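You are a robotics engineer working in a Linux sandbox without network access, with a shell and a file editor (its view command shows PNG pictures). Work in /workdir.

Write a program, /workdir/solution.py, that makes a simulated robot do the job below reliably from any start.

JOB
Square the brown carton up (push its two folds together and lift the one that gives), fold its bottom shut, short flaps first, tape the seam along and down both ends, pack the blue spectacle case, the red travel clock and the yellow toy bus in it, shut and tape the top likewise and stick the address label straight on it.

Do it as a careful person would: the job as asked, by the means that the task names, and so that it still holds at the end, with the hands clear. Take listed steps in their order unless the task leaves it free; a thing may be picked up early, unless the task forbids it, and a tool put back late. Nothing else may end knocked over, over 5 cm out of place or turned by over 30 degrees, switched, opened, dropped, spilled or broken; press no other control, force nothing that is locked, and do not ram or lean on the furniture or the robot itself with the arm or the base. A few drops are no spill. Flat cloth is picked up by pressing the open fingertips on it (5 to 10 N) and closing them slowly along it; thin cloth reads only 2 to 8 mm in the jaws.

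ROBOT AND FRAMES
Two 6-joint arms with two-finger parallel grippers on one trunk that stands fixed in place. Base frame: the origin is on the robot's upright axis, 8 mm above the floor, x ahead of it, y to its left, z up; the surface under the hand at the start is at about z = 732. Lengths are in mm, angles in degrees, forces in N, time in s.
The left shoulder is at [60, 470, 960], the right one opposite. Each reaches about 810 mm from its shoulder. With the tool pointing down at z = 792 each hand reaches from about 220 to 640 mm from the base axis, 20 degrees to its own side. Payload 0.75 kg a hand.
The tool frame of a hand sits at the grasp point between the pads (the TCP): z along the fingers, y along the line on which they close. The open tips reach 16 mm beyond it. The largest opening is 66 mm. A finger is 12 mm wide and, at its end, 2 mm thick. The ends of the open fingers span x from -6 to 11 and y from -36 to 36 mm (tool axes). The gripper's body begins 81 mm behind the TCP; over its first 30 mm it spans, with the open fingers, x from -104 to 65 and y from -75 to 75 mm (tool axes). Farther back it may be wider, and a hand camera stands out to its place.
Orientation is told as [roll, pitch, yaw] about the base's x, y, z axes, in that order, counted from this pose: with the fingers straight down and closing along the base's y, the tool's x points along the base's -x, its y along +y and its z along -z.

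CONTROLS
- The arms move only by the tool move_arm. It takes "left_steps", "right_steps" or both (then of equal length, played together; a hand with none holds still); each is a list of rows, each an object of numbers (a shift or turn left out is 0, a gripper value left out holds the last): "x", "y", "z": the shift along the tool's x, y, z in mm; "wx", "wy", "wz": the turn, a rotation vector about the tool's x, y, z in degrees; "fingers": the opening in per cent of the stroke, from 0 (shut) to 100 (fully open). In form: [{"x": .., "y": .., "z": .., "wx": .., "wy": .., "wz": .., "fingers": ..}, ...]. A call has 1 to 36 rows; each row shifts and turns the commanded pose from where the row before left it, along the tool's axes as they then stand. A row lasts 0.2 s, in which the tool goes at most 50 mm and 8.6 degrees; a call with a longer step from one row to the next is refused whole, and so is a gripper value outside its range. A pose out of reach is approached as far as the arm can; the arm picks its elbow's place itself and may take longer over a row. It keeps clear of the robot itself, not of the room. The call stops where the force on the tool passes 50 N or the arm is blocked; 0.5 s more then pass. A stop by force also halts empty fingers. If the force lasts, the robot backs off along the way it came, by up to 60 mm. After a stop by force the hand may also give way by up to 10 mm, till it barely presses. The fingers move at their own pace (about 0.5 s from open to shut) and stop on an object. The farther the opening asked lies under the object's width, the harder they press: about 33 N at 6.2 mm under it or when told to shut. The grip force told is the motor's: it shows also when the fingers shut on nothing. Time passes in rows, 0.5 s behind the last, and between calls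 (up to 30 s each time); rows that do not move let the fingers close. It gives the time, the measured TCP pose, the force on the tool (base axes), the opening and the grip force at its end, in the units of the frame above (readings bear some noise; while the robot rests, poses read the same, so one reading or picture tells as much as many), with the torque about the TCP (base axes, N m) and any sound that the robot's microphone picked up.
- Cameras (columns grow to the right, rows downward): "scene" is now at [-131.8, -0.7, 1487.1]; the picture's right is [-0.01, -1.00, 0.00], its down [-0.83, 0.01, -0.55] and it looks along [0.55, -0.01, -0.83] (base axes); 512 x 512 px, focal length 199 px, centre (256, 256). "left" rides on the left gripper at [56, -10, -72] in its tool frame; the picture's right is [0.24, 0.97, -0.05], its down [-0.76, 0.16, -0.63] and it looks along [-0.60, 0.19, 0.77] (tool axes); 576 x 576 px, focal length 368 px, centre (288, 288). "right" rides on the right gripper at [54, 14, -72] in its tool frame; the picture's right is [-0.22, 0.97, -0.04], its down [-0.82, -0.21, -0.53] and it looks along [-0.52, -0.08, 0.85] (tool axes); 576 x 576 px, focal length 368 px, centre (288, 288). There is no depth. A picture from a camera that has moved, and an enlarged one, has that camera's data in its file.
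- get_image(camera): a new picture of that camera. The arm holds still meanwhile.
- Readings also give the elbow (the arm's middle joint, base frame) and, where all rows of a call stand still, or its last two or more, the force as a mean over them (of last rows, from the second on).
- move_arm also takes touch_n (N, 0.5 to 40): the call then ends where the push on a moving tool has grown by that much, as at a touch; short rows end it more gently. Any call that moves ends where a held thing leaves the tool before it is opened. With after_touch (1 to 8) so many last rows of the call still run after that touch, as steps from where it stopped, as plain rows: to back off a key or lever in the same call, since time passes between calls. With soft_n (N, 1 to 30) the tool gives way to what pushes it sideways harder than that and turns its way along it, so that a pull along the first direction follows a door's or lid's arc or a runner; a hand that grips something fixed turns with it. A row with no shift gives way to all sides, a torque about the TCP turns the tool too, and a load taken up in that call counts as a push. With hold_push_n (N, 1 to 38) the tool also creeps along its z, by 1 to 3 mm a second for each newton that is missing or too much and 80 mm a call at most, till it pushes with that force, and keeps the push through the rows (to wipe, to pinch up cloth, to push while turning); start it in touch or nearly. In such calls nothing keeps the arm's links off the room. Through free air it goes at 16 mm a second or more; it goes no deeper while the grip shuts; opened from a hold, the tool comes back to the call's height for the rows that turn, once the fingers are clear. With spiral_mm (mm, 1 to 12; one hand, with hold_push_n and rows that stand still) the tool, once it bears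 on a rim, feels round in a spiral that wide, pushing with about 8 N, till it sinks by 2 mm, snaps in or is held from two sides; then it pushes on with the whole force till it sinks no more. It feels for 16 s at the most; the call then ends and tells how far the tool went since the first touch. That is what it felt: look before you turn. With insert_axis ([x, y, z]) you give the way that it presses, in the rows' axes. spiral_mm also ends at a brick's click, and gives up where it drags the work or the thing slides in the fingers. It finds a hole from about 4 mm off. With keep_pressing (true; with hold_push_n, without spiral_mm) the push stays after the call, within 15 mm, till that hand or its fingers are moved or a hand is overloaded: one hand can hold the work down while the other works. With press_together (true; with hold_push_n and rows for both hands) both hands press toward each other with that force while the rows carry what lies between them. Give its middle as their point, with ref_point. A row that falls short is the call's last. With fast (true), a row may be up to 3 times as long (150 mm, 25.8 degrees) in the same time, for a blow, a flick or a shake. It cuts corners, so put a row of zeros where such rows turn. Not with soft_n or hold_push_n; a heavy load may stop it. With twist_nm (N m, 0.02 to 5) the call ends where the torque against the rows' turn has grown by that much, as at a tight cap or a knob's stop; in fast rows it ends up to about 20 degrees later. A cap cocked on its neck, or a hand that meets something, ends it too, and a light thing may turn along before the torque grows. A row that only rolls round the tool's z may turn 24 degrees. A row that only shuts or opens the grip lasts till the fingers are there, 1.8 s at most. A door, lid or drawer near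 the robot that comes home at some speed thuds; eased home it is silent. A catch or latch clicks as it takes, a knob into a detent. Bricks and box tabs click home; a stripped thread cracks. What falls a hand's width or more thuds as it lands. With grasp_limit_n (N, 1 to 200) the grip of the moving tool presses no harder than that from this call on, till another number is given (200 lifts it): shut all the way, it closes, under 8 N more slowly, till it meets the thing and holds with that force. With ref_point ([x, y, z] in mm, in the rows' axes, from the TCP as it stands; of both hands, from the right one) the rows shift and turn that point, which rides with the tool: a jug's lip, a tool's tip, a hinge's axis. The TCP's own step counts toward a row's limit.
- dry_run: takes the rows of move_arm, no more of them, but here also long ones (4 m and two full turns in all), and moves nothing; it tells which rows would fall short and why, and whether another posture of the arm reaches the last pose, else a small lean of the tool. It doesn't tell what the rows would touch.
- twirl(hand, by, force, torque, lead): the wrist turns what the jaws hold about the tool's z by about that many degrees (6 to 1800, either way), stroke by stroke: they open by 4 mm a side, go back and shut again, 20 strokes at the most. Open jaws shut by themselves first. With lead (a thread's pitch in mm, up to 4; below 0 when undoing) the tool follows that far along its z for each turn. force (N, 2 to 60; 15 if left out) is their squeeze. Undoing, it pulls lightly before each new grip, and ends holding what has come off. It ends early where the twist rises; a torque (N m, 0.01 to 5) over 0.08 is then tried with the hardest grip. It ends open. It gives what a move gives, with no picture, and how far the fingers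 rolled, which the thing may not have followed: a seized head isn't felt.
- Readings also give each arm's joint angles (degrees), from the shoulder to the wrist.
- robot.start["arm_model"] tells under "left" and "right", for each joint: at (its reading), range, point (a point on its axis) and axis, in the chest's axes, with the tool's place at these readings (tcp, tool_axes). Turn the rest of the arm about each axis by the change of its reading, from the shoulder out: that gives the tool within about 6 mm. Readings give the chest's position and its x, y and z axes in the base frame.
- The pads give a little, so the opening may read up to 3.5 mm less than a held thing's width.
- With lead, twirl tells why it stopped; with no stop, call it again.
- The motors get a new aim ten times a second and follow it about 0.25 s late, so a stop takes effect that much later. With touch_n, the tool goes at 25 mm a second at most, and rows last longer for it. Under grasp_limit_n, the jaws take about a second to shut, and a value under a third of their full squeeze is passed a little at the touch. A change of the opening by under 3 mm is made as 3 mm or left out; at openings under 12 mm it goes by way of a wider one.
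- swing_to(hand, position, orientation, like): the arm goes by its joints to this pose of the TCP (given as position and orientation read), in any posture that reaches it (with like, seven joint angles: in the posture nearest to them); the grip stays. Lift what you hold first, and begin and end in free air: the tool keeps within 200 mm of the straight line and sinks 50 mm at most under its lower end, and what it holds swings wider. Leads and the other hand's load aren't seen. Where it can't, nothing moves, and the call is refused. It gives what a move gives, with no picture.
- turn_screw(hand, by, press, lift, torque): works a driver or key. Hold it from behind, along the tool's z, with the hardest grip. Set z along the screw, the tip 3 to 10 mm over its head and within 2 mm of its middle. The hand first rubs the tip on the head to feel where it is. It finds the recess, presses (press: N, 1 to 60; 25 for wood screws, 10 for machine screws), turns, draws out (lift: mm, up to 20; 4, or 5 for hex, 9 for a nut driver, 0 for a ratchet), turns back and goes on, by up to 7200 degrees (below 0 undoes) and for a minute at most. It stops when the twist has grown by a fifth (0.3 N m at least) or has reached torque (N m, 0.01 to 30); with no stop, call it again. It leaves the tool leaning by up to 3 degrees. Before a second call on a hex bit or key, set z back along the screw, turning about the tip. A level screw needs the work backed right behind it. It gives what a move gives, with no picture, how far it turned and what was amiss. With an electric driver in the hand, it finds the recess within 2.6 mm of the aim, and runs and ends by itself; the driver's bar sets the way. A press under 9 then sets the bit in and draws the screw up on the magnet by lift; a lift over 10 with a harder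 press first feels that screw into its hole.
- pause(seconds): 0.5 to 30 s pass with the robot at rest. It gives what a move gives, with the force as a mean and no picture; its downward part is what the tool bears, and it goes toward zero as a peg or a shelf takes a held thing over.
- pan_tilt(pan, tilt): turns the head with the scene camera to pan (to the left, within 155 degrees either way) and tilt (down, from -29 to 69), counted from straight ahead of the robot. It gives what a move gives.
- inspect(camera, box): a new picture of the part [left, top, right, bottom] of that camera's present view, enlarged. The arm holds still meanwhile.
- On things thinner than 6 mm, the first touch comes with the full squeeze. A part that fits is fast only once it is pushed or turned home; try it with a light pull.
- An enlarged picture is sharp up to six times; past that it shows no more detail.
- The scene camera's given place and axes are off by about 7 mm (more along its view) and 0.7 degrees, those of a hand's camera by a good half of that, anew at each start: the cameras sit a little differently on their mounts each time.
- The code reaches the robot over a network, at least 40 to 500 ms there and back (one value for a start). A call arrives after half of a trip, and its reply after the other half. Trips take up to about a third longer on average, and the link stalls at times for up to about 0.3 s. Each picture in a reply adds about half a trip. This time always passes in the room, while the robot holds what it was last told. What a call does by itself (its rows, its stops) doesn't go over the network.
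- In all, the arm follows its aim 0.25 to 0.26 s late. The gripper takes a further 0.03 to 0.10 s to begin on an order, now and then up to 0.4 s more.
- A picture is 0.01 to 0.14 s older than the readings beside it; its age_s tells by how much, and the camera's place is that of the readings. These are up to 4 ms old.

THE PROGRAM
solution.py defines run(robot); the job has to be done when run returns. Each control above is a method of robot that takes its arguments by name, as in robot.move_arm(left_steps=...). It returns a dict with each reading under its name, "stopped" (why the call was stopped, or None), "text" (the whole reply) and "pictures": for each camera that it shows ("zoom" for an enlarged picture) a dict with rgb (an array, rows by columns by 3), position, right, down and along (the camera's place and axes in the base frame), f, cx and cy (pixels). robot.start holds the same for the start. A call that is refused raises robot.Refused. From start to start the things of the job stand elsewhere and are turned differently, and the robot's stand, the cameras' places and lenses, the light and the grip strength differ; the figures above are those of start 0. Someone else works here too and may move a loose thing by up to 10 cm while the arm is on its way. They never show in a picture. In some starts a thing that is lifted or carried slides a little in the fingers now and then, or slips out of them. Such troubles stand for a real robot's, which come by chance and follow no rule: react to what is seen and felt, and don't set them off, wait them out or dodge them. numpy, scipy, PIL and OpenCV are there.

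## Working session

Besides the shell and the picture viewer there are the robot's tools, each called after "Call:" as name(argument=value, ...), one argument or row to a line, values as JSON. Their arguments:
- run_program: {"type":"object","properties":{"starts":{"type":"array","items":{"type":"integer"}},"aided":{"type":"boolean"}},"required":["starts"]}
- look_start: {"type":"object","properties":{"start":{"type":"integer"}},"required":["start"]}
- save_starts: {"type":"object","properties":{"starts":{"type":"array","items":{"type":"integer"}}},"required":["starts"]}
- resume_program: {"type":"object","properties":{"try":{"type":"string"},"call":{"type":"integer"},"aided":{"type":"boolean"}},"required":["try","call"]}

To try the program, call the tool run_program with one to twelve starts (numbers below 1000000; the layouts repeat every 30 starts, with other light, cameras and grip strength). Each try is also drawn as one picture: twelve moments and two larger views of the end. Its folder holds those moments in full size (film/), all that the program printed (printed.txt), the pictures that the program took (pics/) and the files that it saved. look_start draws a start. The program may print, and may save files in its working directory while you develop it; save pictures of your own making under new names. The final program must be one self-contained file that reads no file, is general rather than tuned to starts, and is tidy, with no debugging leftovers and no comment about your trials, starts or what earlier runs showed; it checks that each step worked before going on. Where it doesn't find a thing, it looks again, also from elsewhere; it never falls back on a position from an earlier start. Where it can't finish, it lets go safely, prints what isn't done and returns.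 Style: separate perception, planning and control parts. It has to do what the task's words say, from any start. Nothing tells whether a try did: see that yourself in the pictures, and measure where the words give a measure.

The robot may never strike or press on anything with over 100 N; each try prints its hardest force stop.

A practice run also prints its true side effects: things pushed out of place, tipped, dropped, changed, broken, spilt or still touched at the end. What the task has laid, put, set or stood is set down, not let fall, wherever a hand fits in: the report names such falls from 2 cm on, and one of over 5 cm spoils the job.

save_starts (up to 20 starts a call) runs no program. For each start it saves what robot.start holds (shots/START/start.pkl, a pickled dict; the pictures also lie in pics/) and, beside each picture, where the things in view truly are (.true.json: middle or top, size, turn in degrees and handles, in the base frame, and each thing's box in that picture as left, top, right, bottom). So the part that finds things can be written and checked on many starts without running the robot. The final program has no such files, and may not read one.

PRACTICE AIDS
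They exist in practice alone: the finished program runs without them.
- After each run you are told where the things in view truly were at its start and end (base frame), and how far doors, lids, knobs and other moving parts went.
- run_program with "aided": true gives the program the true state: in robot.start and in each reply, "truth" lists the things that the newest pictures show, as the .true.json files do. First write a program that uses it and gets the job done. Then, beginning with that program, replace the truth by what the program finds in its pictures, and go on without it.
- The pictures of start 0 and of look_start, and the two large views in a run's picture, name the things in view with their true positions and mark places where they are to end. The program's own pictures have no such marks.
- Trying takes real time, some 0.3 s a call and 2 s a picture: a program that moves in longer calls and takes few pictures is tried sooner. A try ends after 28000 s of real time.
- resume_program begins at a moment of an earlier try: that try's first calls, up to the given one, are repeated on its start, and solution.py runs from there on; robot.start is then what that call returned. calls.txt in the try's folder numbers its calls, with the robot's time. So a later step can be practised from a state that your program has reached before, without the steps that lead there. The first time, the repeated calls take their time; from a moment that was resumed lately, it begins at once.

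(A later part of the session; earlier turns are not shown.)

```bash
cd /workdir && cat src/e_*.py src/g_*.py
```

```text
# ======================================================================================
# Perception: the rigid things on the table
# ======================================================================================

def rounded_block(low, high, radius):
    octant = np.array([unit(v) for v in itertools.product((0, 1), repeat=3) if any(v)])
    signs = box_corners((-1, -1, -1), (1, 1, 1))
    inner = box_corners(np.add(low, radius), np.subtract(high, radius))
    return (inner[:, None] + radius * signs[:, None] * octant).reshape(-1, 3)


def drum(x, y, radius, *heights):
    turn = np.arange(0, 360, 15)
    return np.vstack([np.column_stack([x + radius * cos(turn), y + radius * sin(turn), 0 * turn + z]) for z in heights])


class Kind:
    """What a thing looks like: convex solids in its own frame (origin on the table), and coloured spots."""

    def __init__(self, name, solids, spots, yaws, least, varies=False):
        self.name, self.solids, self.yaws, self.least, self.varies = name, solids, yaws, least, varies
        self.spots = {colour: np.array(points, float) for colour, points in spots.items()}
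        self.low, self.high = np.vstack(solids).min(0) * (1, 1, 0), np.vstack(solids).max(0)
        self.spacing = float(np.clip(norm(self.high - self.low) / 22, 5, 30))


CASE = Kind('spectacle case', [rounded_block((-76, -27.4, 0), (76, 27.4, 36), 14)],
            {'blue': grid((-55, -20, 20, 55), (-14, 14), (34,))}, np.arange(-90, 90, 10), 0.75, varies=True)
CLOCK = Kind('travel clock', [drum(0, 0, 23.5, 26), rounded_block((-27.3, -27.3, 0), (27.3, 27.3, 26), 5)],
             {'pale': drum(0, 0, 14, 26)[::4], 'red': grid((-23, 23), (-23, 23), (24,))},
             np.arange(-45, 45, 15), 0.7, varies=True)
BUS = Kind('toy bus', [drum(x, 9, 9, 17, 21) @ rot_x(90).T for x in (-30, 30)]
           + [rounded_block((-50, -18.5, 6), (50, 18.5, 40), 4)],
           {'dark': grid((-33, -27, 27, 33), (-20,), (9,)), 'warm': grid((-35, 0, 35), (-9, 9), (40,))},
           np.arange(-180, 180, 10), 0.8, varies=True)
ROLLER = vec(293, -30, 31)
ROLLER_RADIUS = 13.0
GUN_GRIP = vec(105, 0, 29)
GUN_FRAME = box_corners((120, -45, 0), (300, 10, 58))
GUN = Kind('tape gun', [drum(184, 29, 38, 56), drum(184, 29, 53.5, 6, 55), drum(*ROLLER[:2], 12.5, 56),
                        rounded_block((0, -13, 11), (127, 13, 47), 6)],
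           {'red': [(x, 0, 40) for x in (20, 60, 100)] + drum(184, 29, 25, 56)[::5].tolist()},
           np.arange(-180, 180, 6), 0.75)
LABEL_LENGTH, LABEL_WIDTH, FEEDER_HEIGHT = 114.0, 76.0, 75.0
LABEL = Kind('address label', [grid((-57, 57), (-38, 38), (FEEDER_HEIGHT,))],
             {'pale': grid((-50, -10, 15, 50), (-32, 32), (FEEDER_HEIGHT,)),
              'dark': grid((0, 40, 66), (-47, 47), (FEEDER_HEIGHT,))}, np.arange(-80, 81, 8), 0.9)
LEAFLET = Kind('leaflet', [np.array([(x, y, z) for x, z in ((0, 3), (150, 264)) for y in (-210, 210)], float)],
               {'pale': [(150 * t, y, 264 * t) for t in (0.1, 0.35, 0.6) for y in (-190, 0, 190)]},
               np.arange(-40, 41, 4), 0.7)
TABLE = Kind('table', [grid((-350, 350), (-636, 636), (0,))], {}, np.arange(-24, 25, 1), 0.04)


class Thing(namedtuple('Thing', 'kind pose stretch score')):
    """A thing as found: where it lies, and how much longer, wider and higher it is than its kind."""

    def solids(self):
        return [self.pose.at(solid * self.stretch) for solid in self.kind.solids]

    def lines(self, picture):
        return silhouettes(picture, self.solids(), self.kind.spacing)

    @property
    def size(self):
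        return (self.kind.high - self.kind.low) * self.stretch

    @property
    def box(self):
        return Box(self.pose, self.kind.low * self.stretch, self.kind.high * self.stretch)

    def boxes(self):
        if self.kind is not GUN:
            return [self.box]
        return [Box(self.pose, solid.min(0) * (1, 1, 0), solid.max(0)) for solid in GUN.solids[1:] + [GUN_FRAME]]

    @property
    def middle(self):
        return self.box.corners().mean(0)

    def turns(self):
        """An item in each of the frames in which it has the same shape."""
        return [self._replace(pose=self.pose @ upright(0, 0, 0, turn))
                for turn in range(0, 360, 90 if self.kind is CLOCK else 180)]


class Finder:
    """Looks for things in one picture."""

    def __init__(self, picture, near):
        self.picture, self.near = picture, near
        self.edges, self.colours = Edges(picture, near), Colours(picture, near)

    def ignore(self, solids):
        self.edges.ignore(self.picture.cover(solids, 2))

    def tint(self, thing, shifts=np.zeros((1, 3))):
        shares = []
        for colour, spots in thing.kind.spots.items():
            pixels = self.picture.project(thing.pose.at(spots * thing.stretch) + shifts[:, None])
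            seen = sample(self.edges.unseen, pixels) < 0.5
            values = sample(getattr(self.colours, colour), pixels) * seen
            shares.append(values.sum(-1) / np.maximum(seen.sum(-1), 0.6 * len(spots)))
        return np.prod(shares, 0) ** (1 / len(shares)) if shares else np.zeros(len(shifts))

    def score(self, thing, level):
        return float(self.edges.mean(thing.lines(self.picture), level) + 0.7 * self.tint(thing)[0])

    def candidates(self, kind, places, count):
        """The likeliest (x, y, yaw) for a thing whose middle lies at one of some places."""
        found = []
        for yaw in kind.yaws:
            origin = places.mean(0) - rot_z(yaw) @ ((kind.low + kind.high) / 2 * (1, 1, 0))
            thing, shifts = Thing(kind, upright(*origin, yaw), np.ones(3), 0), places - places.mean(0)
            tint = self.tint(thing, shifts)
            shifts, tint = shifts[tint >= 0.6 * tint.max()], tint[tint >= 0.6 * tint.max()]
            scores = self.edges.mean(thing.lines(self.picture), 0, shifts) + 0.7 * tint
            found += [(scores[k], *(origin + shifts[k])[:2], yaw) for k in np.argsort(-scores)[:6]]
        return distinct(found, 15, count)

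    def find(self, kind, places, count=3):
        """The best match for a kind of thing about some places on a level, or None."""
        def build(v, score=0.0):
            return Thing(kind, upright(v[0], v[1], places[0, 2], v[2]), vec(v[3], v[3], v[4]), score)

        def judge(v, level):
            return self.score(build(v), level) - 3 * ((v[3] - 1) ** 2 + (v[4] - 1) ** 2)

        turn = 0.5 * (kind.yaws[1] - kind.yaws[0])
        strides = (4, 4, turn, 0.05 * kind.varies, 0.08 * kind.varies)
        fits = [climb(judge, (*start, 1, 1), strides) for start in self.candidates(kind, places, count)]
        values, score = max(fits, key=lambda fit: fit[1])
        return build(values, score) if score >= kind.least else None


def area(middle, reach_x, reach_y, step):
    return grid(steps(reach_x, step), steps(reach_y, step), (0,)) + middle


# ======================================================================================
# Perception: the whole scene
# ======================================================================================

ITEMS = (CASE, BUS, CLOCK)


class Scene:
    """Where everything was last seen. `view(point, reach)` takes a picture."""

    def __init__(self, calibration, view):
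        self.calibration, self.view = calibration, view
        self.things, self.carton = {}, None
        self.taken = set()

    @property
    def table(self):
        return self.calibration.table

    @property
    def feeder(self):
        return Box(self.things[LABEL].pose, vec(-36, -60, 0), vec(86, 60, FEEDER_HEIGHT))

    def solids(self, kind):
        return self.things[kind].solids() + ([self.feeder.corners()] if kind is LABEL else [])

    def edge_distance(self, points):
        """How far inside the table's edges each point lies."""
        return (TABLE.high - np.abs(self.things[TABLE].pose.local(points)))[..., :2].min(-1)

    def places(self, middle, reach, step):
        places = area(vec(*middle[:2], self.table), reach, reach, step)
        return places[self.edge_distance(places) > 10]

    def fixtures(self):
        """Boxes round all that has to stay where it is, but for the gun."""
        leaflet = self.things[LEAFLET].pose
        board = Box(leaflet @ Pose(np.zeros(3), rot_y(30)), vec(-3, -213, -80), vec(150, 213, 304))
        label = Box(self.feeder.pose, vec(-58, -38, FEEDER_HEIGHT - 8), vec(0, 38, FEEDER_HEIGHT))
        return [board, self.feeder, label, ROBOT_PLATE, *ARM_BASES]

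    def boxes(self, but=()):
        loose = self.lying(kind for kind in (GUN, *ITEMS) if kind not in but)
        return self.fixtures() + [box for thing in loose for box in thing.boxes()]

    def imagined(self, carton=None, without=None):
        """The scene with the carton elsewhere, or without an item."""
        scene = copy.copy(self)
        scene.carton, scene.taken = carton or self.carton, self.taken | {without}
        return scene

    def lying(self, kinds):
        """Those of some things that are known to lie on the table."""
        return [self.things[kind] for kind in kinds if kind in self.things and kind not in self.taken]

    def top(self, lowered=0.0):
        return Box(upright(0, 0, self.table - lowered, 0), vec(-2e3, -2e3, -500), vec(2e3, 2e3, 0))

    def survey(self):
        """Find what is on the table; gives the name of the first thing that is missing, but for the items."""
        def find(finder, kind, places):
            thing = self._masked(finder, kind).find(kind, places)
            self.things.update({kind: thing} if thing else {})
            return thing

        self.things, self.carton, ahead = {}, None, vec(480, -170, self.table)
        whole = Finder(self.view(ahead, 860), ahead)
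        whole.edges.ignore(grown(whole.picture.hidden, 8))
        for kind, offset, reach in ((LEAFLET, (160, -130, 0), (200, 380)), (TABLE, (80, -10, 0), (170, 320))):
            if not find(whole, kind, area(ahead + offset, *reach, 8)):
                return kind.name
        left, right = (Finder(self.view(point, reach), point) for point, reach in
                       zip(self.things[TABLE].pose.at([(-130, 330, 0), (-130, -200, 0)]), (400, 460)))
        for finder, kind in ((left, LABEL), (left, CASE), (left, CLOCK), (left, BUS), (right, GUN)):
            if not find(finder, kind, self.places(finder.near, 440, 6)) and kind not in ITEMS:
                return kind.name
        edges = self._masked(right, Carton).edges
        self.carton = match_carton(edges, Carton.flat(upright(*right.near + (-30, 250, 0), -90)), 280, 60, 0, 0)
        return None if edges.quality(self.carton.lines(edges.picture))[0] > 0.17 else 'carton'

    def _masked(self, finder, sought):
        """A finder that is blind to the things other than the one sought."""
        others = set(self.things) - self.taken - {TABLE, sought}
        finder.ignore([solid for other in others for solid in self.solids(other)])
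        finder.ignore(self.carton.solids() if self.carton else [])
        return finder

    def is_gone(self, kind):
        """Whether a thing's outline is missing where the hand leaves it in view."""
        thing = self.things[kind]
        finder = self._masked(Finder(self.view(thing.middle, 130 + 0.4 * thing.size[0]), thing.middle), kind)
        quality, length = finder.edges.quality(thing.lines(finder.picture))
        log('there', round(quality, 2), round(length))
        return length > 40 and quality < 0.18

    def find_in(self, picture, kind, near, reach):
        """Find a thing in a picture, within some mm of a point."""
        thing = self._masked(Finder(picture, near), kind).find(kind, self.places(near, reach, 5))
        if thing:
            old, alike = self.things.get(kind, thing), {CLOCK: 90, CASE: 180, BUS: 180}.get(kind, 360)
            yaw = old.pose.yaw + wrap(thing.pose.yaw - old.pose.yaw, alike)
            self.things[kind] = thing = thing._replace(pose=upright(*thing.pose.p, yaw))
        log('found', kind.name, thing and (f0(thing.middle), round(thing.pose.yaw), round(thing.score, 2)))
        return thing

    def look_for(self, kind, reach=130):
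        """Find a thing again within some mm of where it was."""
        old = self.things[kind]
        return self.find_in(self.view(old.middle, reach + 0.4 * old.size[0]), kind, old.middle, reach)

    def look_at_gun(self, guess):
        """The pose of the gun in the hand, where it can turn about the jaws and slide between them."""
        def build(v):
            turned = guess @ Pose(GUN_GRIP + v[:3], from_rotvec(v[3:])) @ upright(*-GUN_GRIP, 0)
            return Thing(GUN, turned, np.ones(3), 0)

        def judge(v, level):
            return finder.score(build(v), level) - ((v / (60, 30, 60, 25, 400, 25)) ** 2).sum()

        middle = guess.at((200, 0, 30))
        finder = Finder(self.view(middle, 230), middle)
        start = max((vec(0, 0, 0, 0, turn, 0) for turn in steps(48, 2)), key=lambda v: judge(v, 0))
        values, score = climb(judge, start, (4, 3, 4, 3, 3, 2))
        log('gun', f1(values), round(score, 2), finder.edges.quality(build(values).lines(finder.picture)))
        return build(values).pose if score > 0.7 else None

    def _paper(self, picture, near):
        """The mask of what shows of the leaflet, whose drawings of cartons are not to be taken for the real one."""
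        scale, leaflet = picture.scale(near), picture.cover(self.things[LEAFLET].solids())
        return grown(grown(leaflet & (Colours(picture, near).pale > 0.7), 40 * scale), -46 * scale)

    def look_at_carton(self, guess, shear=10, bend=0):
        """Find the carton near a guess, else farther from it. Just where it is expected, less evidence will do."""
        for reach, turn in ((119, 32), (252, 64)):
            picture = self.view(guess.middle, 160 + reach)
            edges = Edges(picture, guess.middle)
            edges.ignore(self._paper(picture, guess.middle))
            carton = match_carton(edges, guess, reach, turn, shear, bend)
            quality, length = edges.quality(carton.lines(picture))
            expected = np.all(np.less(carton.base.gap(guess.base), (12, 6)))
            if quality > (0.1 if expected else 0.2) and length > 450:
                self.carton = carton
                return carton
        return None

    def _shows_tape(self, picture, xs, zs):
        """Whether the tape's yellow stands out from the board all along a part of its way."""
        pixels = picture.project(self.carton.rim.at(grid(xs, zs, (-46, -10, 10, 46))[:, (0, 2, 1)]))
        across = sample(Colours(picture, self.carton.middle).yellowness, pixels).reshape(-1, 4)
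        contrast = across[:, 1:3].max(1) - across[:, ::3].min(1)
        log('tape', f0(100 * np.percentile(contrast, (0, 50, 100))))
        return contrast.min() > max(0.15, 0.45 * np.median(contrast))

    def seam_is_taped(self):
        """Whether there is tape along the seam and down the left end."""
        picture = self.view(self.carton.middle, 180)
        return self._shows_tape(picture, steps(96, 6), [BOARD]) and self._shows_tape(picture, [-END], range(-50, -3))

    def right_end_is_taped(self, picture):
        return self._shows_tape(picture, [END], range(-46, -3))

    def is_packed(self, kind):
        """Whether an item's colour shows inside the open carton."""
        picture = self.view(self.carton.middle, 180)
        colours = Colours(picture, self.carton.middle)
        pixels = picture.project(self.carton.base.at(grid(steps(100, 3), steps(66, 3), (50,))))
        yellowness = sample(colours.yellowness, pixels)
        shown = {CASE: sample(colours.blue, pixels) > 0.3, CLOCK: sample(colours.red, pixels) > 0.9,
                 BUS: yellowness > np.median(yellowness) + 0.45}
        log('packed', [int(v.sum()) for v in shown.values()])
        return shown[kind].sum() > 40

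    def look_at_label(self, guess):
        """The label's pose on the carton's top, or None. It is told by the part that no fingers hold up."""
        flat_part = Kind(LABEL.name, [grid((-15, LABEL_LENGTH / 2), (-LABEL_WIDTH / 2, LABEL_WIDTH / 2), (0,))],
                         {'pale': grid((-5, 20, 50), (-32, 32), (0,))}, guess.yaw + steps(40, 8), 0.7)
        label = Finder(self.view(guess.p, 180), guess.p).find(flat_part, area(guess.at((21, 0, 0)), 45, 45, 5))
        log('label', label and (f1(guess.local(label.pose.p)), round(label.pose.yaw - guess.yaw, 1), round(label.score, 2)))
        return label and label.pose
```

```bash
cd /workdir && cat src/d_*.py src/f_*.py src/h_*.py
```

```text
# ======================================================================================
# Perception: matching drawn edges to a picture
# ======================================================================================

class Lines(namedtuple('Lines', 'points along')):
    """Short pieces of edges in space: their middles, and their directions times their lengths."""

    @classmethod
    def between(cls, starts, ends, spacing):
        starts, spans = np.asarray(starts, float), np.asarray(ends, float) - starts
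        counts = np.maximum(np.round(np.linalg.norm(spans, axis=1) / spacing), 1).astype(int)
        edge = np.repeat(np.arange(len(counts)), counts)
        index = np.arange(len(edge)) - np.repeat(np.cumsum(counts) - counts, counts)
        along = spans[edge] / counts[edge, None]
        return cls(starts[edge] + (index[:, None] + 0.5) * along, along)

    @classmethod
    def joined(cls, parts):
        return cls(*map(np.vstack, zip(*parts)))

    def where(self, keep):
        return Lines(self.points[keep], self.along[keep])

    def counted_once(self, picture, blur=3.0):
        """The pieces shortened where several of them fall on the same place of a picture."""
        scale = picture.scale(self.points.mean(0))
        middle, end = (picture.project(points) @ (1, 1j) / scale for points in (self.points, self.points + self.along))
        length = np.abs(end - middle) + 1e-6
        way = (end - middle + 1e-9) / length
        offset = (middle - middle[:, None]) * way.conj()[:, None]
        shared = np.clip((length + length[:, None]) / 2 - np.abs(offset.real), 0, np.minimum(length, length[:, None]))
        apart = (offset.imag / blur) ** 2 + ((way * way.conj()[:, None]).imag / 0.25) ** 2
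        count = (shared * np.exp(-np.minimum(apart / 2, 20))).sum(1) / length
        return Lines(self.points, self.along / np.maximum(count, 1)[:, None])


def silhouettes(picture, solids, spacing):
    """The outlines of convex solids, of which each hides those after it."""
    parts, nearer = [], []
    for corners in solids:
        pixels = picture.project(corners)
        order = cv2.convexHull(pixels.astype(np.float32), returnPoints=False).ravel()
        lines = Lines.between(corners[order], corners[np.roll(order, -1)], spacing)
        for ring in nearer:
            side, offset = np.roll(ring, -1, 0) - ring, picture.project(lines.points)[:, None] - ring
            cross = side[:, 0] * offset[..., 1] - side[:, 1] * offset[..., 0]
            lines = lines.where((cross > 0).any(1) & (cross < 0).any(1))
        parts.append(lines)
        nearer.append(pixels[order])
    return Lines.joined(parts)


class Edges:
    """How well a picture shows an edge, for each pixel and each of eight directions, at three blurs."""

    BLURS = (5.0, 2.2, 0.8)     # mm
    CHANCE = 0.2                # what plain surfaces score

    def __init__(self, picture, near):
        self.picture, self.scale = picture, picture.scale(near)
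        level = np.log(cv2.GaussianBlur(picture.rgb.astype(np.float32), (0, 0), 0.9) + 30)
        grey = level.mean(2, keepdims=True)
        level = grey + 1.6 * (level - grey)
        gx, gy = (cv2.Scharr(level, -1, *order) / 32 for order in ((1, 0), (0, 1)))
        xx, xy, yy = (gx * gx).mean(2), (gx * gy).mean(2), (gy * gy).mean(2)
        change = [np.sqrt(np.maximum(cos(a) ** 2 * xx + sin(2 * a) * xy + sin(a) ** 2 * yy, 0))
                  for a in np.arange(8) * 22.5]
        across = [np.maximum(change[(k + 4) % 8] - change[k], 0).astype(np.float32) for k in range(8)]
        self.strength = [value / (value + 0.03) for value in across]
        self.unseen = np.zeros(grey.shape[:2], bool)
        self.unseen[[0, -1]] = self.unseen[:, [0, -1]] = True
        self._maps = {}
        self.ignore(picture.hidden)

    def ignore(self, mask):
        self.unseen |= mask
        self._maps.clear()

    def _map(self, level):
        if level not in self._maps:
            blur = max(self.BLURS[level] * self.scale, 0.5)
            disc = cv2.getStructuringElement(cv2.MORPH_ELLIPSE, (2 * int(0.8 * blur) + 1,) * 2)
            maps = []
            for value in self.strength:
                value = cv2.GaussianBlur(np.where(self.unseen, np.float32(0), value), (0, 0), min(blur, 1.0))
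                value = cv2.GaussianBlur(cv2.dilate(value, disc), (0, 0), 0.7 * blur) if level < 2 else value
                maps.append(np.where(self.unseen, np.float32(0), value - self.CHANCE))
            self._maps[level] = np.vstack(maps)
        return self._maps[level]

    def read(self, lines, level, shifts=None):
        """Each piece's score (for each shift in space, if any are given) and its length as seen, in mm."""
        pixels = self.picture.project(lines.points)
        along = self.picture.project(lines.points + lines.along) - pixels
        direction = np.round(np.arctan2(along[:, 1], along[:, 0]) * 8 / np.pi) % 8
        if shifts is not None:
            pixels = self.picture.project(lines.points + shifts[:, None])
        rows, columns = self.unseen.shape
        pixels = np.clip(pixels, 0, (columns - 1, rows - 1))
        pixels[..., 1] += rows * direction
        return sample(self._map(level), pixels), np.linalg.norm(along, axis=1) / self.scale

    def total(self, lines, level, shifts=None):
        values, lengths = self.read(lines, level, shifts)
        return values @ lengths

    def mean(self, lines, level, shifts=None):
        values, lengths = self.read(lines, level, shifts)
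        return values @ lengths / max(lengths.sum(), 1.0)

    def quality(self, lines):
        """The mean score of the pieces that are in view, and their length."""
        pixels = self.picture.project(lines.points)
        values, lengths = self.read(lines.where(sample(self.unseen, pixels) < 0.5), 1)
        return float(values @ lengths / max(lengths.sum(), 1.0)), float(lengths.sum())


def climb(score, start, strides, levels=(0, 1, 2)):
    """Raise score(values, level) by ever shorter strides, on ever sharper edges."""
    values = np.array(start, float)
    for level in levels:
        best = score(values, level)
        for share in ((1.0, 0.5), (0.5, 0.25), (0.25, 0.1))[level]:
            for _ in range(8):
                before = best
                for move in np.diag(share * np.asarray(strides, float))[np.nonzero(strides)]:
                    for trial in (values + move, values - move):
                        value = score(trial, level)
                        if value > best:
                            best, values = value, trial
                            break
                if best == before:
                    break
    return values, best


def distinct(found, apart, count):
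    """The best few of some (score, *values) that differ from each other."""
    chosen = []
    for _, *values in sorted(found, reverse=True):
        if len(chosen) < count and all(np.abs(np.subtract(values, other)).max() > apart for other in chosen):
            chosen.append(values)
    return chosen


class Colours:
    """Soft masks of some colours, judged against the surroundings of a point."""

    def __init__(self, picture, near):
        level = np.log(cv2.GaussianBlur(picture.rgb.astype(np.float32), (0, 0), 1.0) + 12)
        red, warm = level[..., 0] - level[..., 1], level[..., 0] - level[..., 2]
        bright = level.max(2)
        brightest = cv2.dilate(bright, np.ones((int(44 * picture.scale(near)) | 1,) * 2, np.uint8))
        table = picture.cover([area(near + (50, 0, 0), 150, 150, 150)]) & ~picture.hidden
        self.red = np.clip((red - np.median(red[table]) - 0.15) / 0.35, 0, 1)
        self.yellowness = level[..., 1] - level[..., 2]
        self.blue = np.clip((-warm - 0.05) / 0.3, 0, 1)
        self.dark = np.clip((brightest - bright - 0.2) / 0.4, 0, 1)
        self.warm = np.clip(warm / 0.2, 0, 1) * (1 - self.dark)
        self.pale = np.clip(2 - 2.5 * np.abs(warm) / max(np.median(warm[table]), 0.5), 0, 1) * (1 - self.dark)


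# ======================================================================================
# Perception: the carton
# ======================================================================================

LENGTH, WIDTH, DEPTH, FLAP, BOARD = 210.0, 140.0, 101.0, 70.0, 3.5
FRONT, RIGHT, BACK, LEFT = range(4)
HALF_WALLS = [vec(LENGTH / 2, 0, DEPTH / 2), vec(WIDTH / 2, 0, DEPTH / 2 - BOARD)] * 2
END, SIDE = LENGTH / 2 + BOARD, WIDTH / 2 + BOARD
TAPE_WIDTH = 48.0
FLAT = 2.0      # the angle at the folds of a flat carton


class Carton(namedtuple('Carton', 'base lying corner flaps under')):
    """The carton's place and shape.

    `base` is on the table with x along the long walls, from left to right: under the left fold while
    the carton lies, else under its middle. `corner` is the angle between the front and the left wall.
    `flaps` tells how far inward each flap at the free end is bent, `under` the same for the other end."""

    @classmethod
    def flat(cls, base):
        return cls(base, True, FLAT, np.zeros(4), 0.0)

    @classmethod
    def standing(cls, base, under, flaps=0.0):
        return cls(base, False, 90.0, np.zeros(4) + flaps, under)

    @property
    def across(self):
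        return vec(cos(self.corner), sin(self.corner), 0)

    @property
    def tube(self):
        """The frame in the middle of the walls: y toward the back wall, z toward the free end."""
        if self.lying:
            fold = self.base @ Pose(BOARD * UP, rot_x(90))
            return Pose(fold.at(LENGTH / 2 * EX + WIDTH / 2 * self.across), fold.R)
        return self.base.shifted((DEPTH / 2 + (BOARD if self.under else FLAP)) * UP)

    @property
    def rim(self):
        """The frame between the hinges of the long flaps at the free end."""
        return self.tube @ upright(0, 0, DEPTH / 2, 0)

    def wall(self, k):
        """The frame in the middle of a wall's inner face: y inward, z toward the free end."""
        is_long = k in (FRONT, BACK)
        wall = upright(*(-WIDTH / 2 * self.across), 0) if is_long else upright(LENGTH / 2, 0, 0, self.corner)
        return self.tube @ upright(0, 0, 0, 180 * (k in (BACK, LEFT))) @ wall

    def hinge(self, k):
        return self.wall(k) @ upright(0, 0, HALF_WALLS[k][2], 0)

    def panels(self):
        """For each wall: itself, its free flap and its other flap."""
        panels = []
        for k, (angle, half) in enumerate(zip(self.flaps, HALF_WALLS)):
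            wall, side = self.wall(k), half[0] - 3
            panels += [Box(wall, -half - BOARD * EY, half),
                       Box(wall @ Pose(half * UP, rot_x(-angle)), vec(-side, -BOARD, 0), vec(side, 0, FLAP)),
                       Box(wall @ Pose(-half * UP, rot_x(self.under)), vec(-side, -BOARD, -FLAP), vec(side, 0, 0))]
        return panels

    def solids(self):
        return [panel.corners() for panel in self.panels()]

    @property
    def box(self):
        corners = self.base.local(np.vstack(self.solids()))
        return Box(self.base, corners.min(0), corners.max(0))

    @property
    def middle(self):
        return self.tube.p

    def outline(self):
        """Points along the edges of the board."""
        return self.base.at(carton_outline(self.lying, round(self.corner), tuple(np.round(self.flaps)), self.under))

    @property
    def shut(self):
        return self.flaps.min() > 85

    def lines(self, picture, spacing=14):
        """The edges that the camera can see: of the board or, on a shut carton, of its outline and the tape."""
        panels = self.panels()
        if self.shut:
            tape = self.rim.at(box_corners((-END, -TAPE_WIDTH / 2, BOARD), (END, TAPE_WIDTH / 2, BOARD)))
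            return Lines.joined([silhouettes(picture, [solid], spacing) for solid in (tape, np.vstack(self.solids()))])
        sides, top, bottom = [(0, 1), (2, 3), (4, 5), (6, 7)], [(1, 5), (3, 7)], [(0, 4), (2, 6)]
        pairs = itertools.cycle((sides[:3] + top + bottom, sides + top, sides + bottom))
        ends = np.vstack([panel.corners()[np.array(pair)] for panel, pair in zip(panels, pairs)])
        lines = Lines.between(ends[:, 0], ends[:, 1], spacing)
        return lines.where(~Blocks(panels).hide(picture.camera.p, lines.points))

    def changed(self, values):
        """The carton shifted in x and y, turned, sheared and with its flaps bent by so much."""
        base = Pose(self.base.p + (*values[:2], 0), rot_z(values[2]) @ self.base.R)
        return self._replace(base=base, corner=max(self.corner + values[3], FLAT), flaps=self.flaps + values[4:])


@functools.lru_cache(maxsize=None)
def carton_outline(*shape):
    points = np.vstack([edge_points(solid, 40) for solid in Carton(upright(0, 0, 0, 0), *shape).solids()])
    return points[np.unique(np.round(points / 12), axis=0, return_index=True)[1]]


def match_carton(edges, guess, reach, turn, shear, bend):
    """The carton that best matches a picture, within so much of a guess."""
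    def judge(values, level):
        lines = guess.changed(values).lines(edges.picture)
        return edges.total(lines.counted_once(edges.picture) if bend else lines, level)

    shifts, found = area(np.zeros(3), reach, reach, 7), []
    shears = [change for change in steps(shear, 5) if FLAT - 5 < guess.corner + change < 105]
    for yaw, corner in grid(steps(turn, 4), shears):
        lines = guess.changed(vec(0, 0, yaw, corner, 0, 0, 0, 0)).lines(edges.picture, 28)
        scores = edges.total(lines.counted_once(edges.picture) if guess.lying else lines, 0, shifts)
        found += [(scores[k], *shifts[k, :2], yaw, corner) for k in np.argsort(-scores)[:3]]
    fits = []
    for start in distinct(found, 11, 3 if bend else 6):
        values = vec(*start, 0, 0, 0, 0)
        for move, angle in zip(np.eye(8)[4:], guess.flaps):
            bends = [change for change in steps(bend, 4) if not change or -50 < angle + change < 104]
            values = max(values + np.outer(bends, move), key=lambda trial: judge(trial, 0))
        fits.append(climb(judge, values, (4, 4, 2, 3 * (shear > 0), *[4 * (bend > 0)] * 4)))
    return guess.changed(max(fits, key=lambda fit: fit[1])[0])


# ======================================================================================
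# Planning: room for an arm
# ======================================================================================

def around(*ranges):
    """All combinations of some values, each range given with its best value first; the best come first."""
    ranks = grid(*[np.arange(len(values)) for values in ranges])
    order = np.argsort(((ranks / np.maximum(ranks.max(0), 2)) ** 2).sum(1), kind='stable')
    return [tuple(values[k] for values, k in zip(ranges, rank)) for rank in ranks[order]]


def either_way(reach, step):
    return sorted(steps(reach, step), key=abs)


class Choice(namedtuple('Choice', 'option slack')):
    """An option with its slack: 1 or more is ample, at 0 or less it will not do and the choice is false."""

    def __bool__(self):
        return bool(self.slack > 0)


def best_of(options, slack):
    """The first option with ample slack. The more fair ones have been seen, the less will do."""
    best, fair = Choice(None, 0.0), 0
    for option in options:
        choice = Choice(option, slack(option))
        best = max(best, choice, key=lambda each: each.slack)
        if best.slack * (1 + fair / 4) >= 1:
            break
        fair += bool(choice)
    return best


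def least(slacks):
    """Make one slack of those that a generator yields, ending at the first that will not do."""
    def slack(option):
        lowest = 1.0
        for value in slacks(option):
            lowest = min(lowest, float(value))
            if lowest <= 0:
                break
        return lowest
    return slack


class Room:
    """What one arm, with its hand and its load, has to keep clear of."""

    BERTH = 30.0

    def __init__(self, side, boxes, width=WIDEST, load=NO_LOAD):
        self.arm, self.blocks = Kinematics(side), Blocks(boxes)
        self.hand = np.vstack([hand_points(round(width))] + [edge_points(box.corners(), 35) for box in load.boxes])

    def gaps(self, q):
        tool, joints, _ = self.arm.chain(q)
        ends = link_box(joints[2], joints[3], 32).corners()
        forearm = np.linspace(ends[::2], ends[1::2], 8).reshape(-1, 3)
        return self.blocks.gaps(np.vstack([tool.at(self.hand), forearm]))

    def slack(self, way, gap=12.0):
        """1 or more where a way is well within reach and clear by the gap, 0 or less where it is not at all."""
        angles = [self.arm.inverse(goal.pose) for goal in as_goals(way)]
        slack = min(map(self.arm.margin, angles)) / 12
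        if slack <= 0 or np.abs(np.diff(angles, axis=0)).max(initial=0) > 170:
            return 0.0
        return min(slack, min(self.gaps(q).min() for q in angles) / gap)

    def choose(self, options, gap=12.0):
        """The best of some ways."""
        return best_of(options, lambda way: self.slack(way, gap))

    def _raised(self, q, shift):
        raised = self.arm.inverse(self.arm.forward(q).shifted(shift), q)
        raised[2] = max(raised[2], CRANK + 20)
        return raised if self.arm.margin(raised) > 0 and np.abs(raised - q).max() < 60 else vec(*raised[:3], *q[3:])

    def _detours(self, start, goal):
        yield []
        for lift in (50, 100, 170, 250):
            first, last = self._raised(start, lift * UP), self._raised(goal, lift * UP)
            yield from ([last], [first], [first, last])
        chance = np.random.default_rng(0)
        for _ in range(150):
            first, middle, last = (self._raised(q, chance.uniform((-spread, -spread, 0), (spread, spread, 2 * spread)))
                                   for q, spread in ((start, 60), ((start + goal) / 2, 170), (goal, 60)))
            yield [first, middle, last]

    def _spaced(self, corners):
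        path = []
        for a, b in zip(corners, corners[1:]):
            poses = [self.arm.forward(q) for q in np.linspace(a, b, 5)]
            rows = max(np.max(np.divide(p.gap(n), (32, 6.4))) for p, n in zip(poses, poses[1:])) * 4
            path += list(np.linspace(a, b, int(max(rows, np.abs(b - a).max() / 12)) + 2)[1:])
        return path

    def route(self, start, pose):
        """Poses that lead from some joint angles to a pose, giving all things a berth."""
        goal = self.arm.inverse(pose)
        ends = [(self.arm.forward(q).p, self.gaps(q)) for q in (start, goal)]

        def is_clear(q, slope):
            here = self.arm.forward(q).p
            needed = np.min([gaps - 5 + slope * norm(here - end) for end, gaps in ends], 0)
            return (self.gaps(q) >= np.minimum(needed, self.BERTH)).all()

        for slope in (0.25, 0.0):
            for detour in self._detours(start, goal):
                path = self._spaced([start, *detour, goal])
                if all(is_clear(q, slope) for q in path):
                    return [self.arm.forward(q) for q in path]
        raise Trouble(f'there is no free way for the {self.arm.side} hand')


def raised(side, pose, height):
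    """A pose with the fingertips straight above another's, and the hand leaning as far as its reach asks."""
    arm, tip = Kinematics(side), pose.at(TIP) + height * UP
    outward = rot_z(heading(tip - arm.shoulder))
    poses = [tip_pose(tip, outward @ rot_y(-lean) @ outward.T @ pose.R) for lean in range(0, 25, 3)]
    return best_of(poses, lambda each: arm.margin(arm.inverse(each)) / 6).option or poses[0]


def choose_ways(ways, boxes, width=WIDEST):
    """For each hand the best of the ways that ways(side) yields."""
    chosen, slack = {}, 1.0
    for side in SIDES:
        choice = Room(side, boxes, width).choose(ways(side))
        if not choice:
            return choice
        chosen[side], slack = choice.option, min(slack, choice.slack)
    return Choice(chosen, slack)
```

```bash
cd /workdir && cat src/b_*.py src/y_*.py src/z_*.py build.py; grep -n "^def \|^class \|    def " src/a_*.py
```

```text
# ======================================================================================
# The robot's model
# ======================================================================================

SIDES = {'left': 1.0, 'right': -1.0}
OTHER = {'left': 'right', 'right': 'left'}
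TOOL_DOWN = np.diag([-1.0, 1.0, -1.0])
UPPER_ARM, FOREARM, HAND, CRANK = 305.9, 300.0, 199.7, 11.31
TIP = vec(3.2, 0, 16)                               # the middle of the fingertips, in tool axes
WIDEST = 66.0
IN_SIGHT = vec(-125, 10, 175)                       # a point amid the view of a hand's camera, in tool axes
JOINT_RANGE = np.array([[-175, 175], [-104, 70], [2, 166], [-175, 175], [-105, 126], [-175, 175]], float)
STIFFNESS = vec(90, 330, 160, 62, 90, 20)           # of the joints, N m per radian
SAG = vec(0, 0.135, 0.135, 0.8, 0.5, 0)             # degrees per N m of the arm's own weight
FRICTION = vec(0.28, 0, 0, 0.15, 0.13, 0.28)        # degrees by which a joint trails ...
LOAD_FRICTION = vec(0, 0.085, 0.11, 0, 0, 0)        # ... and the same per N m of weight
EYE = vec(-130, 0, 1490)                            # about where the head's camera is
ROBOT_PLATE = Box(upright(0, 0, 0, 0), vec(-300, -700, 800), vec(172, 700, 835))
ARM_BASES = [Box(upright(60, 470 * sign, 835, 45), vec(-88, -88, 0), vec(88, 88, 80)) for sign in SIDES.values()]
HAND_BLOCKS = [((-22, -75, -113), (15, 75, -81)),   # in tool axes: rail, motor, bracket, camera
               ((-46, -30, -185), (25, 30, -105)),
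               ((-125, -26, -160), (-40, 26, -91)),
               ((15, -18, -95), (65, 18, -66))]


def tool_axes(facing, lean, roll=0.0):
    """Tool axes with the fingers leaning from straight down toward a compass direction.

    With no roll the jaws close across that direction and the hand's bracket is on top."""
    return rot_z(facing) @ rot_y(-lean) @ TOOL_DOWN @ rot_z(roll)


def tip_pose(tip, axes):
    """The tool's pose that brings the middle of the fingertips to a point."""
    return Pose(np.asarray(tip, float) - axes @ TIP, axes)


def finger_hull(width, side, length):
    """The corners of one finger's last `length` mm, in tool axes."""
    corners = []
    for back in (0.0, length):
        for x in (-1.7 - 0.39 * back, 8.2 + 0.23 * back):
            for y in (0.1 * back, 1.7 + 0.41 * back):
                corners.append((x, side * (width / 2 + y), TIP[2] - back))
    return np.array(corners)


def hand_solids(tool, width):
    """The convex pieces of a hand, each as its corners."""
    pieces = [finger_hull(width, side, 62) for side in (1, -1)]
    pieces += [box_corners((-26, side * width / 2, -81), (22, side * (width / 2 + 27), -46)) for side in (1, -1)]
    return [tool.at(piece) for piece in pieces + [box_corners(*block) for block in HAND_BLOCKS]]


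def hand_boxes(tool):
    fingers = ((-22, -55, -81), (20, 55, TIP[2]))
    return [Box(tool, vec(*low), vec(*high)) for low, high in HAND_BLOCKS + [fingers]]


def edge_points(corners, spacing=22):
    """Points along the twelve edges of a solid whose corners are ordered as a box's."""
    points = [corners]
    for a, b in itertools.combinations(range(8), 2):
        if a ^ b in (1, 2, 4):
            points.append(np.linspace(corners[a], corners[b], int(norm(corners[b] - corners[a]) / spacing) + 2)[1:-1])
    return np.vstack(points)


TRUNK_SOLIDS = [edge_points(box.corners(), 30) for box in (ROBOT_PLATE, *ARM_BASES)]


@functools.lru_cache(maxsize=None)
def hand_points(width):
    """Points all over a hand, in tool axes."""
    return np.vstack([edge_points(piece) for piece in hand_solids(upright(0, 0, 0, 0), width)])


def link_box(start, end, radius):
    along = unit(end - start)
    axes = rot_z(heading(along)) @ rot_y(heading((along[2], norm(along[:2]))))
    return Box(Pose(start, axes), vec(-radius, -radius, -radius), vec(radius, radius, norm(end - start) + 0.6 * radius))


class Load(namedtuple('Load', 'boxes weight centre contact')):
    """What a hand carries, in tool axes, and the point with which it pushes on things."""

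    @classmethod
    def held_by(cls, tool, boxes, weight, contact=None):
        boxes = [box._replace(pose=tool.inverse() @ box.pose) for box in boxes]
        return cls(boxes, weight, boxes[0].corners().mean(0), TIP if contact is None else tool.local(contact))

    def placed(self, tool):
        return [box._replace(pose=tool @ box.pose) for box in self.boxes]


NO_LOAD = Load([], 0.0, TIP, TIP)
NO_PUSH = np.zeros(3)


class Goal(namedtuple('Goal', 'pose width push', defaults=(None, None, NO_PUSH))):
    """Where a hand is to go (None: it stays), its opening (None: as it is) and the force that it is to exert there."""

    def toward(self, other, share):
        width = None if other.width is None else self.width + share * (other.width - self.width)
        return Goal(self.pose.toward(other.pose, share), width, self.push + share * (other.push - self.push))


def as_goals(way):
    return [Goal(step) if isinstance(step, Pose) else step for step in (way if isinstance(way, list) else [way])]


class Kinematics:
    """One arm: waist, shoulder, elbow and a three-joint wrist."""

    def __init__(self, side):
        self.side = side
        self.sense = -SIDES[side]
        self.shoulder = vec(60, 470 * SIDES[side], 960)

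    def chain(self, q):
        """The tool's pose, and for each joint a point on its axis and the axis."""
        s = self.sense
        waist = rot_z(s * q[0])
        elbow = self.shoulder + waist @ rot_y(q[1] + CRANK)[:, 2] * UPPER_ARM
        forearm = waist @ rot_y(q[1] + q[2]) @ rot_z(s * q[3])
        wrist = elbow + forearm[:, 2] * FOREARM
        tool = forearm @ rot_y(q[4]) @ rot_z(s * q[5])
        points = np.array([self.shoulder, self.shoulder, elbow, wrist, wrist, wrist])
        axes = np.array([s * UP, waist[:, 1], waist[:, 1], s * forearm[:, 2], forearm[:, 1], s * tool[:, 2]])
        return Pose(wrist + tool[:, 2] * HAND, tool), points, axes

    def forward(self, q):
        return self.chain(q)[0]

    def links(self, q):
        """Boxes round the upper arm and the forearm."""
        joints = self.chain(q)[1]
        return [link_box(joints[0], joints[2], 55), link_box(joints[2], joints[3], 36)]

    def inverse(self, pose, near=None):
        """Joint angles for a pose; the elbow comes out straight where it is out of reach."""
        s = self.sense
        w = pose.p - pose.R[:, 2] * HAND - self.shoulder
        d = np.clip(norm(w), 30, UPPER_ARM + FOREARM - 1e-3)
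        waist, lean = heading(w), heading((w[2], np.hypot(w[0], w[1])))
        upper = lean - np.degrees(np.arccos((UPPER_ARM ** 2 + d * d - FOREARM ** 2) / (2 * UPPER_ARM * d)))
        fore = lean + np.degrees(np.arccos((FOREARM ** 2 + d * d - UPPER_ARM ** 2) / (2 * FOREARM * d)))
        m = (rot_z(waist) @ rot_y(fore)).T @ pose.R
        q = vec(s * waist, upper - CRANK, fore - upper + CRANK, s * heading(m[:2, 2]),
                np.degrees(np.arccos(np.clip(m[2, 2], -1, 1))), s * heading((-m[2, 0], m[2, 1])))
        flipped = vec(*q[:3], wrap(q[3] + 180), -q[4], wrap(q[5] + 180))
        if near is not None and np.abs(flipped - near).sum() < np.abs(q - near).sum():
            return flipped
        return q

    @staticmethod
    def margin(q):
        """The degrees left to a joint's end, a straight elbow or a straight wrist; the shoulder's count twice."""
        to_ends = (np.minimum(q - JOINT_RANGE[:, 0], JOINT_RANGE[:, 1] - q) * (1, 2, 1, 1, 1, 1)).min()
        return float(min(to_ends, q[2] - CRANK - 12, abs(q[4]) - 8))

    def lead(self, q, moving, push, load):
        """How far the command must lie beyond the angles q for the soft joints to get there.

        `moving` is each joint's sense of motion, `push` the force that the hand is to exert."""
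        tool, points, axes = self.chain(q)

        def torque(point, force):
            return np.einsum('ij,ij->i', np.cross(point - points, force), axes) / 1000

        own = (torque(points[2], 11.8 * UP) * vec(1, 1, 0, 0, 0, 0) + torque(points[3], 6.9 * UP)
               + torque(tool.at((-10, 0, 80 - HAND)), 7.8 * UP))
        added = torque(tool.at(load.centre), load.weight * UP) + torque(tool.at(load.contact), push)
        friction = (FRICTION + LOAD_FRICTION * np.abs(own + added)) * moving
        return SAG * own + friction + np.degrees(added / STIFFNESS)


class Job(Labelling):
    """The steps of the job in their order."""

    def shut_bottom(self):
        self.fold_short_flaps()
        self.fold_long_flaps()

    shut_top = shut_bottom

    tape_top = tape_bottom = Taping.tape_seam

    STEPS = [(name, '') for name in 'get_ready square_up stand_up shut_bottom tape_bottom turn_over spread_flaps pack '
                                    'shut_top tape_top stick_label'.split()]


# ------------------------------------------------------------------ development harness
import pickle, json, base64, time, sys, zlib
from PIL import Image
LOG=open('log.txt','w',buffering=1)
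def f1(v): return np.round(np.asarray(v, float), 1).tolist()
def f0(v): return np.round(np.asarray(v, float)).astype(int).tolist()
_print=print
def log(*a): _print(*a,file=LOG)
def print(*a): log('PRINT',*a); _print(*a)
def plain(o):
    return pickle.dumps(o)
class Spy:
    def __init__(s,robot,n=0):
        s.r=robot; s.n=n; s.start=robot.start; s.Refused=robot.Refused; s.T={}; s.t=robot.start.get('clock',0); s.fresh={}
    def __getattr__(s,name):
        def call(**k):
            try: r=getattr(s.r,name)(**k)
            except s.Refused as e:
                s.n+=1; log(f'#{s.n} REFUSED',name,e); raise
            s.n+=1; s.t=r.get('clock',s.t)
            t=r.get('truth') or []
            if r.get('pictures'):
                s.fresh={x['name']:x for x in (t['things'] if isinstance(t,dict) else t)}; s.T.update(s.fresh)
            extra=[l for l in r['text'].split('\n') if 'reach' in l or 'heard' in l]
            if r['stopped'] or extra: log(f'#{s.n} !!',name,(r['stopped'] or '')[:150],[e[:170] for e in extra])
            return r
        return call
def short(n): return ''.join(w[0] for w in n.split()[2:])
def truth_line(T):
    c=T.get('brown carton',{})
    return ' '.join(f"{short(n)}={t['now']:.0f}" for n,t in sorted(T.items()) if 'now' in t and abs(t['now'])>1.5)+f" {c.get('centre','')} {c.get('yaw','')} {c.get('tilt','')}"
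def save_pic(rig,p,tag):
    name=f'p{rig.robot.n:03d}_{tag}'
    Image.fromarray(p.rgb).save(name+'.png')
    pickle.dump(dict(cam=tuple(p.camera),f=p.focal,c=p.centre,hidden=np.packbits(p.hidden) if getattr(p,'hidden',None) is not None else None,truth=rig.robot.fresh,table=rig.calibration.table,errors=rig.calibration.errors,
        arms={h:(a.q_read,a.width) for h,a in rig.arms.items()}),open(name+'.pkl','wb'))
_raw,_view,_move=Rig.raw_view,Rig.view,Rig.move
def _raw2(s,*a):
    p=_raw(s,*a)
    if sys._getframe(1).f_code.co_name!='view': save_pic(s,p,'raw')
    return p
def _view2(s,*a):
    dump(JOB,s.robot.n)
    p=_view(s,*a); f=sys._getframe(1); tag=f.f_code.co_name.strip('<>_'); save_pic(s,p,tag); log(f'#{s.robot.n} t={s.robot.t:.0f} view {tag}<{f.f_back.f_code.co_name}',truth_line(s.robot.fresh)); return p
def _move2(s,*a,**k):
    ok=_move(s,*a,**k); f=sys._getframe(1)
    if f.f_code.co_name in ('grip','shift'): f=f.f_back
    if f.f_code.co_name!='travel' or max(norm(x.shortfall) for h,x in s.arms.items() if h in k)>8:
        log(f'#{s.robot.n} {f.f_code.co_name}',*[f"{h[0].upper()} {f0(x.tip)} sf{f0(x.shortfall)} F{f0(x.force)} w{x.width:.0f}".replace(', ',',') for h,x in s.arms.items() if h in k])
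    return ok
_hv=Rig.hand_view
def _hv2(s,side):
    dump(JOB,s.robot.n); p=_hv(s,side); save_pic(s,p,'hand'); log(f'#{s.robot.n} hand view'); return p
Rig.hand_view=_hv2
_view2.__name__='view'
Rig.raw_view,Rig.view,Rig.move=_raw2,_view2,_move2

class _P(pickle.Pickler):
    def persistent_id(s,o):
        if isinstance(o,Spy): return 'robot'
        if isinstance(o,Kind) or (isinstance(o,type) and globals().get(o.__name__) is o): return next(k for k,v in globals().items() if v is o)
class _U(pickle.Unpickler):
    def persistent_load(s,k): return s.spy if k=='robot' else globals()[k]
def dump(job,name):
    job.rig.wide_view.rgb=job.rig.wide_view.rgb[:,:1]*0
    with open(f'cp_{name}.pkl','wb') as f: _P(f).dump((job.rig.robot.n,job.__dict__))
def checkpoint(job,name):
    dump(job,name)
    log(f'== {name} done #{job.rig.robot.n} t={job.rig.robot.t:.0f}')
_look=Scene.look_at_carton; _quality=Edges.quality
def _quality2(s,l):
    r=_quality(s,l); s.last=r; Edges.last=r; return r
def _look2(s,*a,**k):
    c=_look(s,*a,**k); pickle.dump([[tuple(x.base),*x[1:]] for x in (a[0],c or a[0])]+[k],open(f'p{s.view.__self__.robot.n:03d}.fit','wb'))
    log('  carton q=%.2f len=%.0f'%Edges.last,*((f0(c.panels()[0].corners().mean(0)),'yaw %.1f corner %.1f'%(c.base.yaw,c.corner),f0(c.flaps)) if c else ('NONE',))); return c
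Scene.look_at_carton=_look2; Edges.quality=_quality2
def run(robot):
    import io, traceback
    global JOB
    spy=Spy(robot); job=JOB=Job(spy)
    if STATE:
        u=_U(io.BytesIO(zlib.decompress(base64.b64decode(STATE)))); u.spy=spy; spy.n,d=u.load(); job.__dict__.update(d)
        for a in job.arms.values(): a.__dict__.setdefault('opening',a.width)
    for name in DEV_STEPS:
        try: (getattr(job,name) if hasattr(job,name) else lambda: globals()[name](job))()
        except Exception as e:
            log(traceback.format_exc()); print('FAILED',name,f'#{spy.n}',repr(e)[:150]); break
        checkpoint(job,name)
"""build.py final | build.py step,step,... [RUN CHECKPOINT] [extra.py]"""
import sys,glob,zlib,base64,re
a=sys.argv[1:]; extra=''.join(open(x).read() for x in a if x.endswith('.py')); a=[x for x in a if not x.endswith('.py')]
s=''.join(open(f).read() for f in sorted(glob.glob('/workdir/src/[a-y]_*.py')))
if a[0]!='final':
    st=''
    if len(a)>1:
        d=glob.glob(f'/workdir/runs/{a[1]}')[0]; st=base64.b64encode(zlib.compress(open(f'{d}/cp_{a[2]}.pkl','rb').read())).decode()
        print(d,re.findall(f'== {a[2]} done (#\\d+)',open(d+'/log.txt').read()))
    s+=open('/workdir/src/z_dev.py').read()+extra+f'\nSTATE={st!r}\n'
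    if ':' in a[0]:
        lo,hi=a[0].split(':'); s+=f'_N=[n for n,_ in Job.STEPS]\nDEV_STEPS=_N[_N.index({lo!r}) if {lo!r} else 0:_N.index({hi!r})+1 if {hi!r} else None]\n'
    else: s+=f'DEV_STEPS={a[0].split(",")!r}\n'
open('/workdir/solution.py','w').write(s.rstrip()+'\n'); compile(s,'solution.py','exec')
24:def cos(angle):
28:def sin(angle):
32:def vec(*values):
36:def norm(v):
40:def unit(v):
44:def heading(v):
48:def wrap(angle, period=360.0):
52:def rot_x(angle):
57:def rot_y(angle):
62:def rot_z(angle):
67:def from_rotvec(v):
71:def to_rotvec(axes):
75:class Pose(namedtuple('Pose', 'p R')):
78:    def at(self, local):
81:    def local(self, points):
84:    def __matmul__(self, other):
87:    def inverse(self):
90:    def shifted(self, shift):
93:    def toward(self, other, share):
97:    def gap(self, other):
102:    def yaw(self):
106:def upright(x, y, z, yaw):
110:def box_corners(low, high):
114:class Box(namedtuple('Box', 'pose low high')):
117:    def corners(self):
120:    def distance(self, points):
127:class Blocks:
130:    def __init__(self, boxes):
135:    def gaps(self, points):
140:    def hide(self, eye, points):
148:def standing_box(pose, length, width, height):
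152:class Trouble(Exception):
156:class Mishap(Trouble):
```

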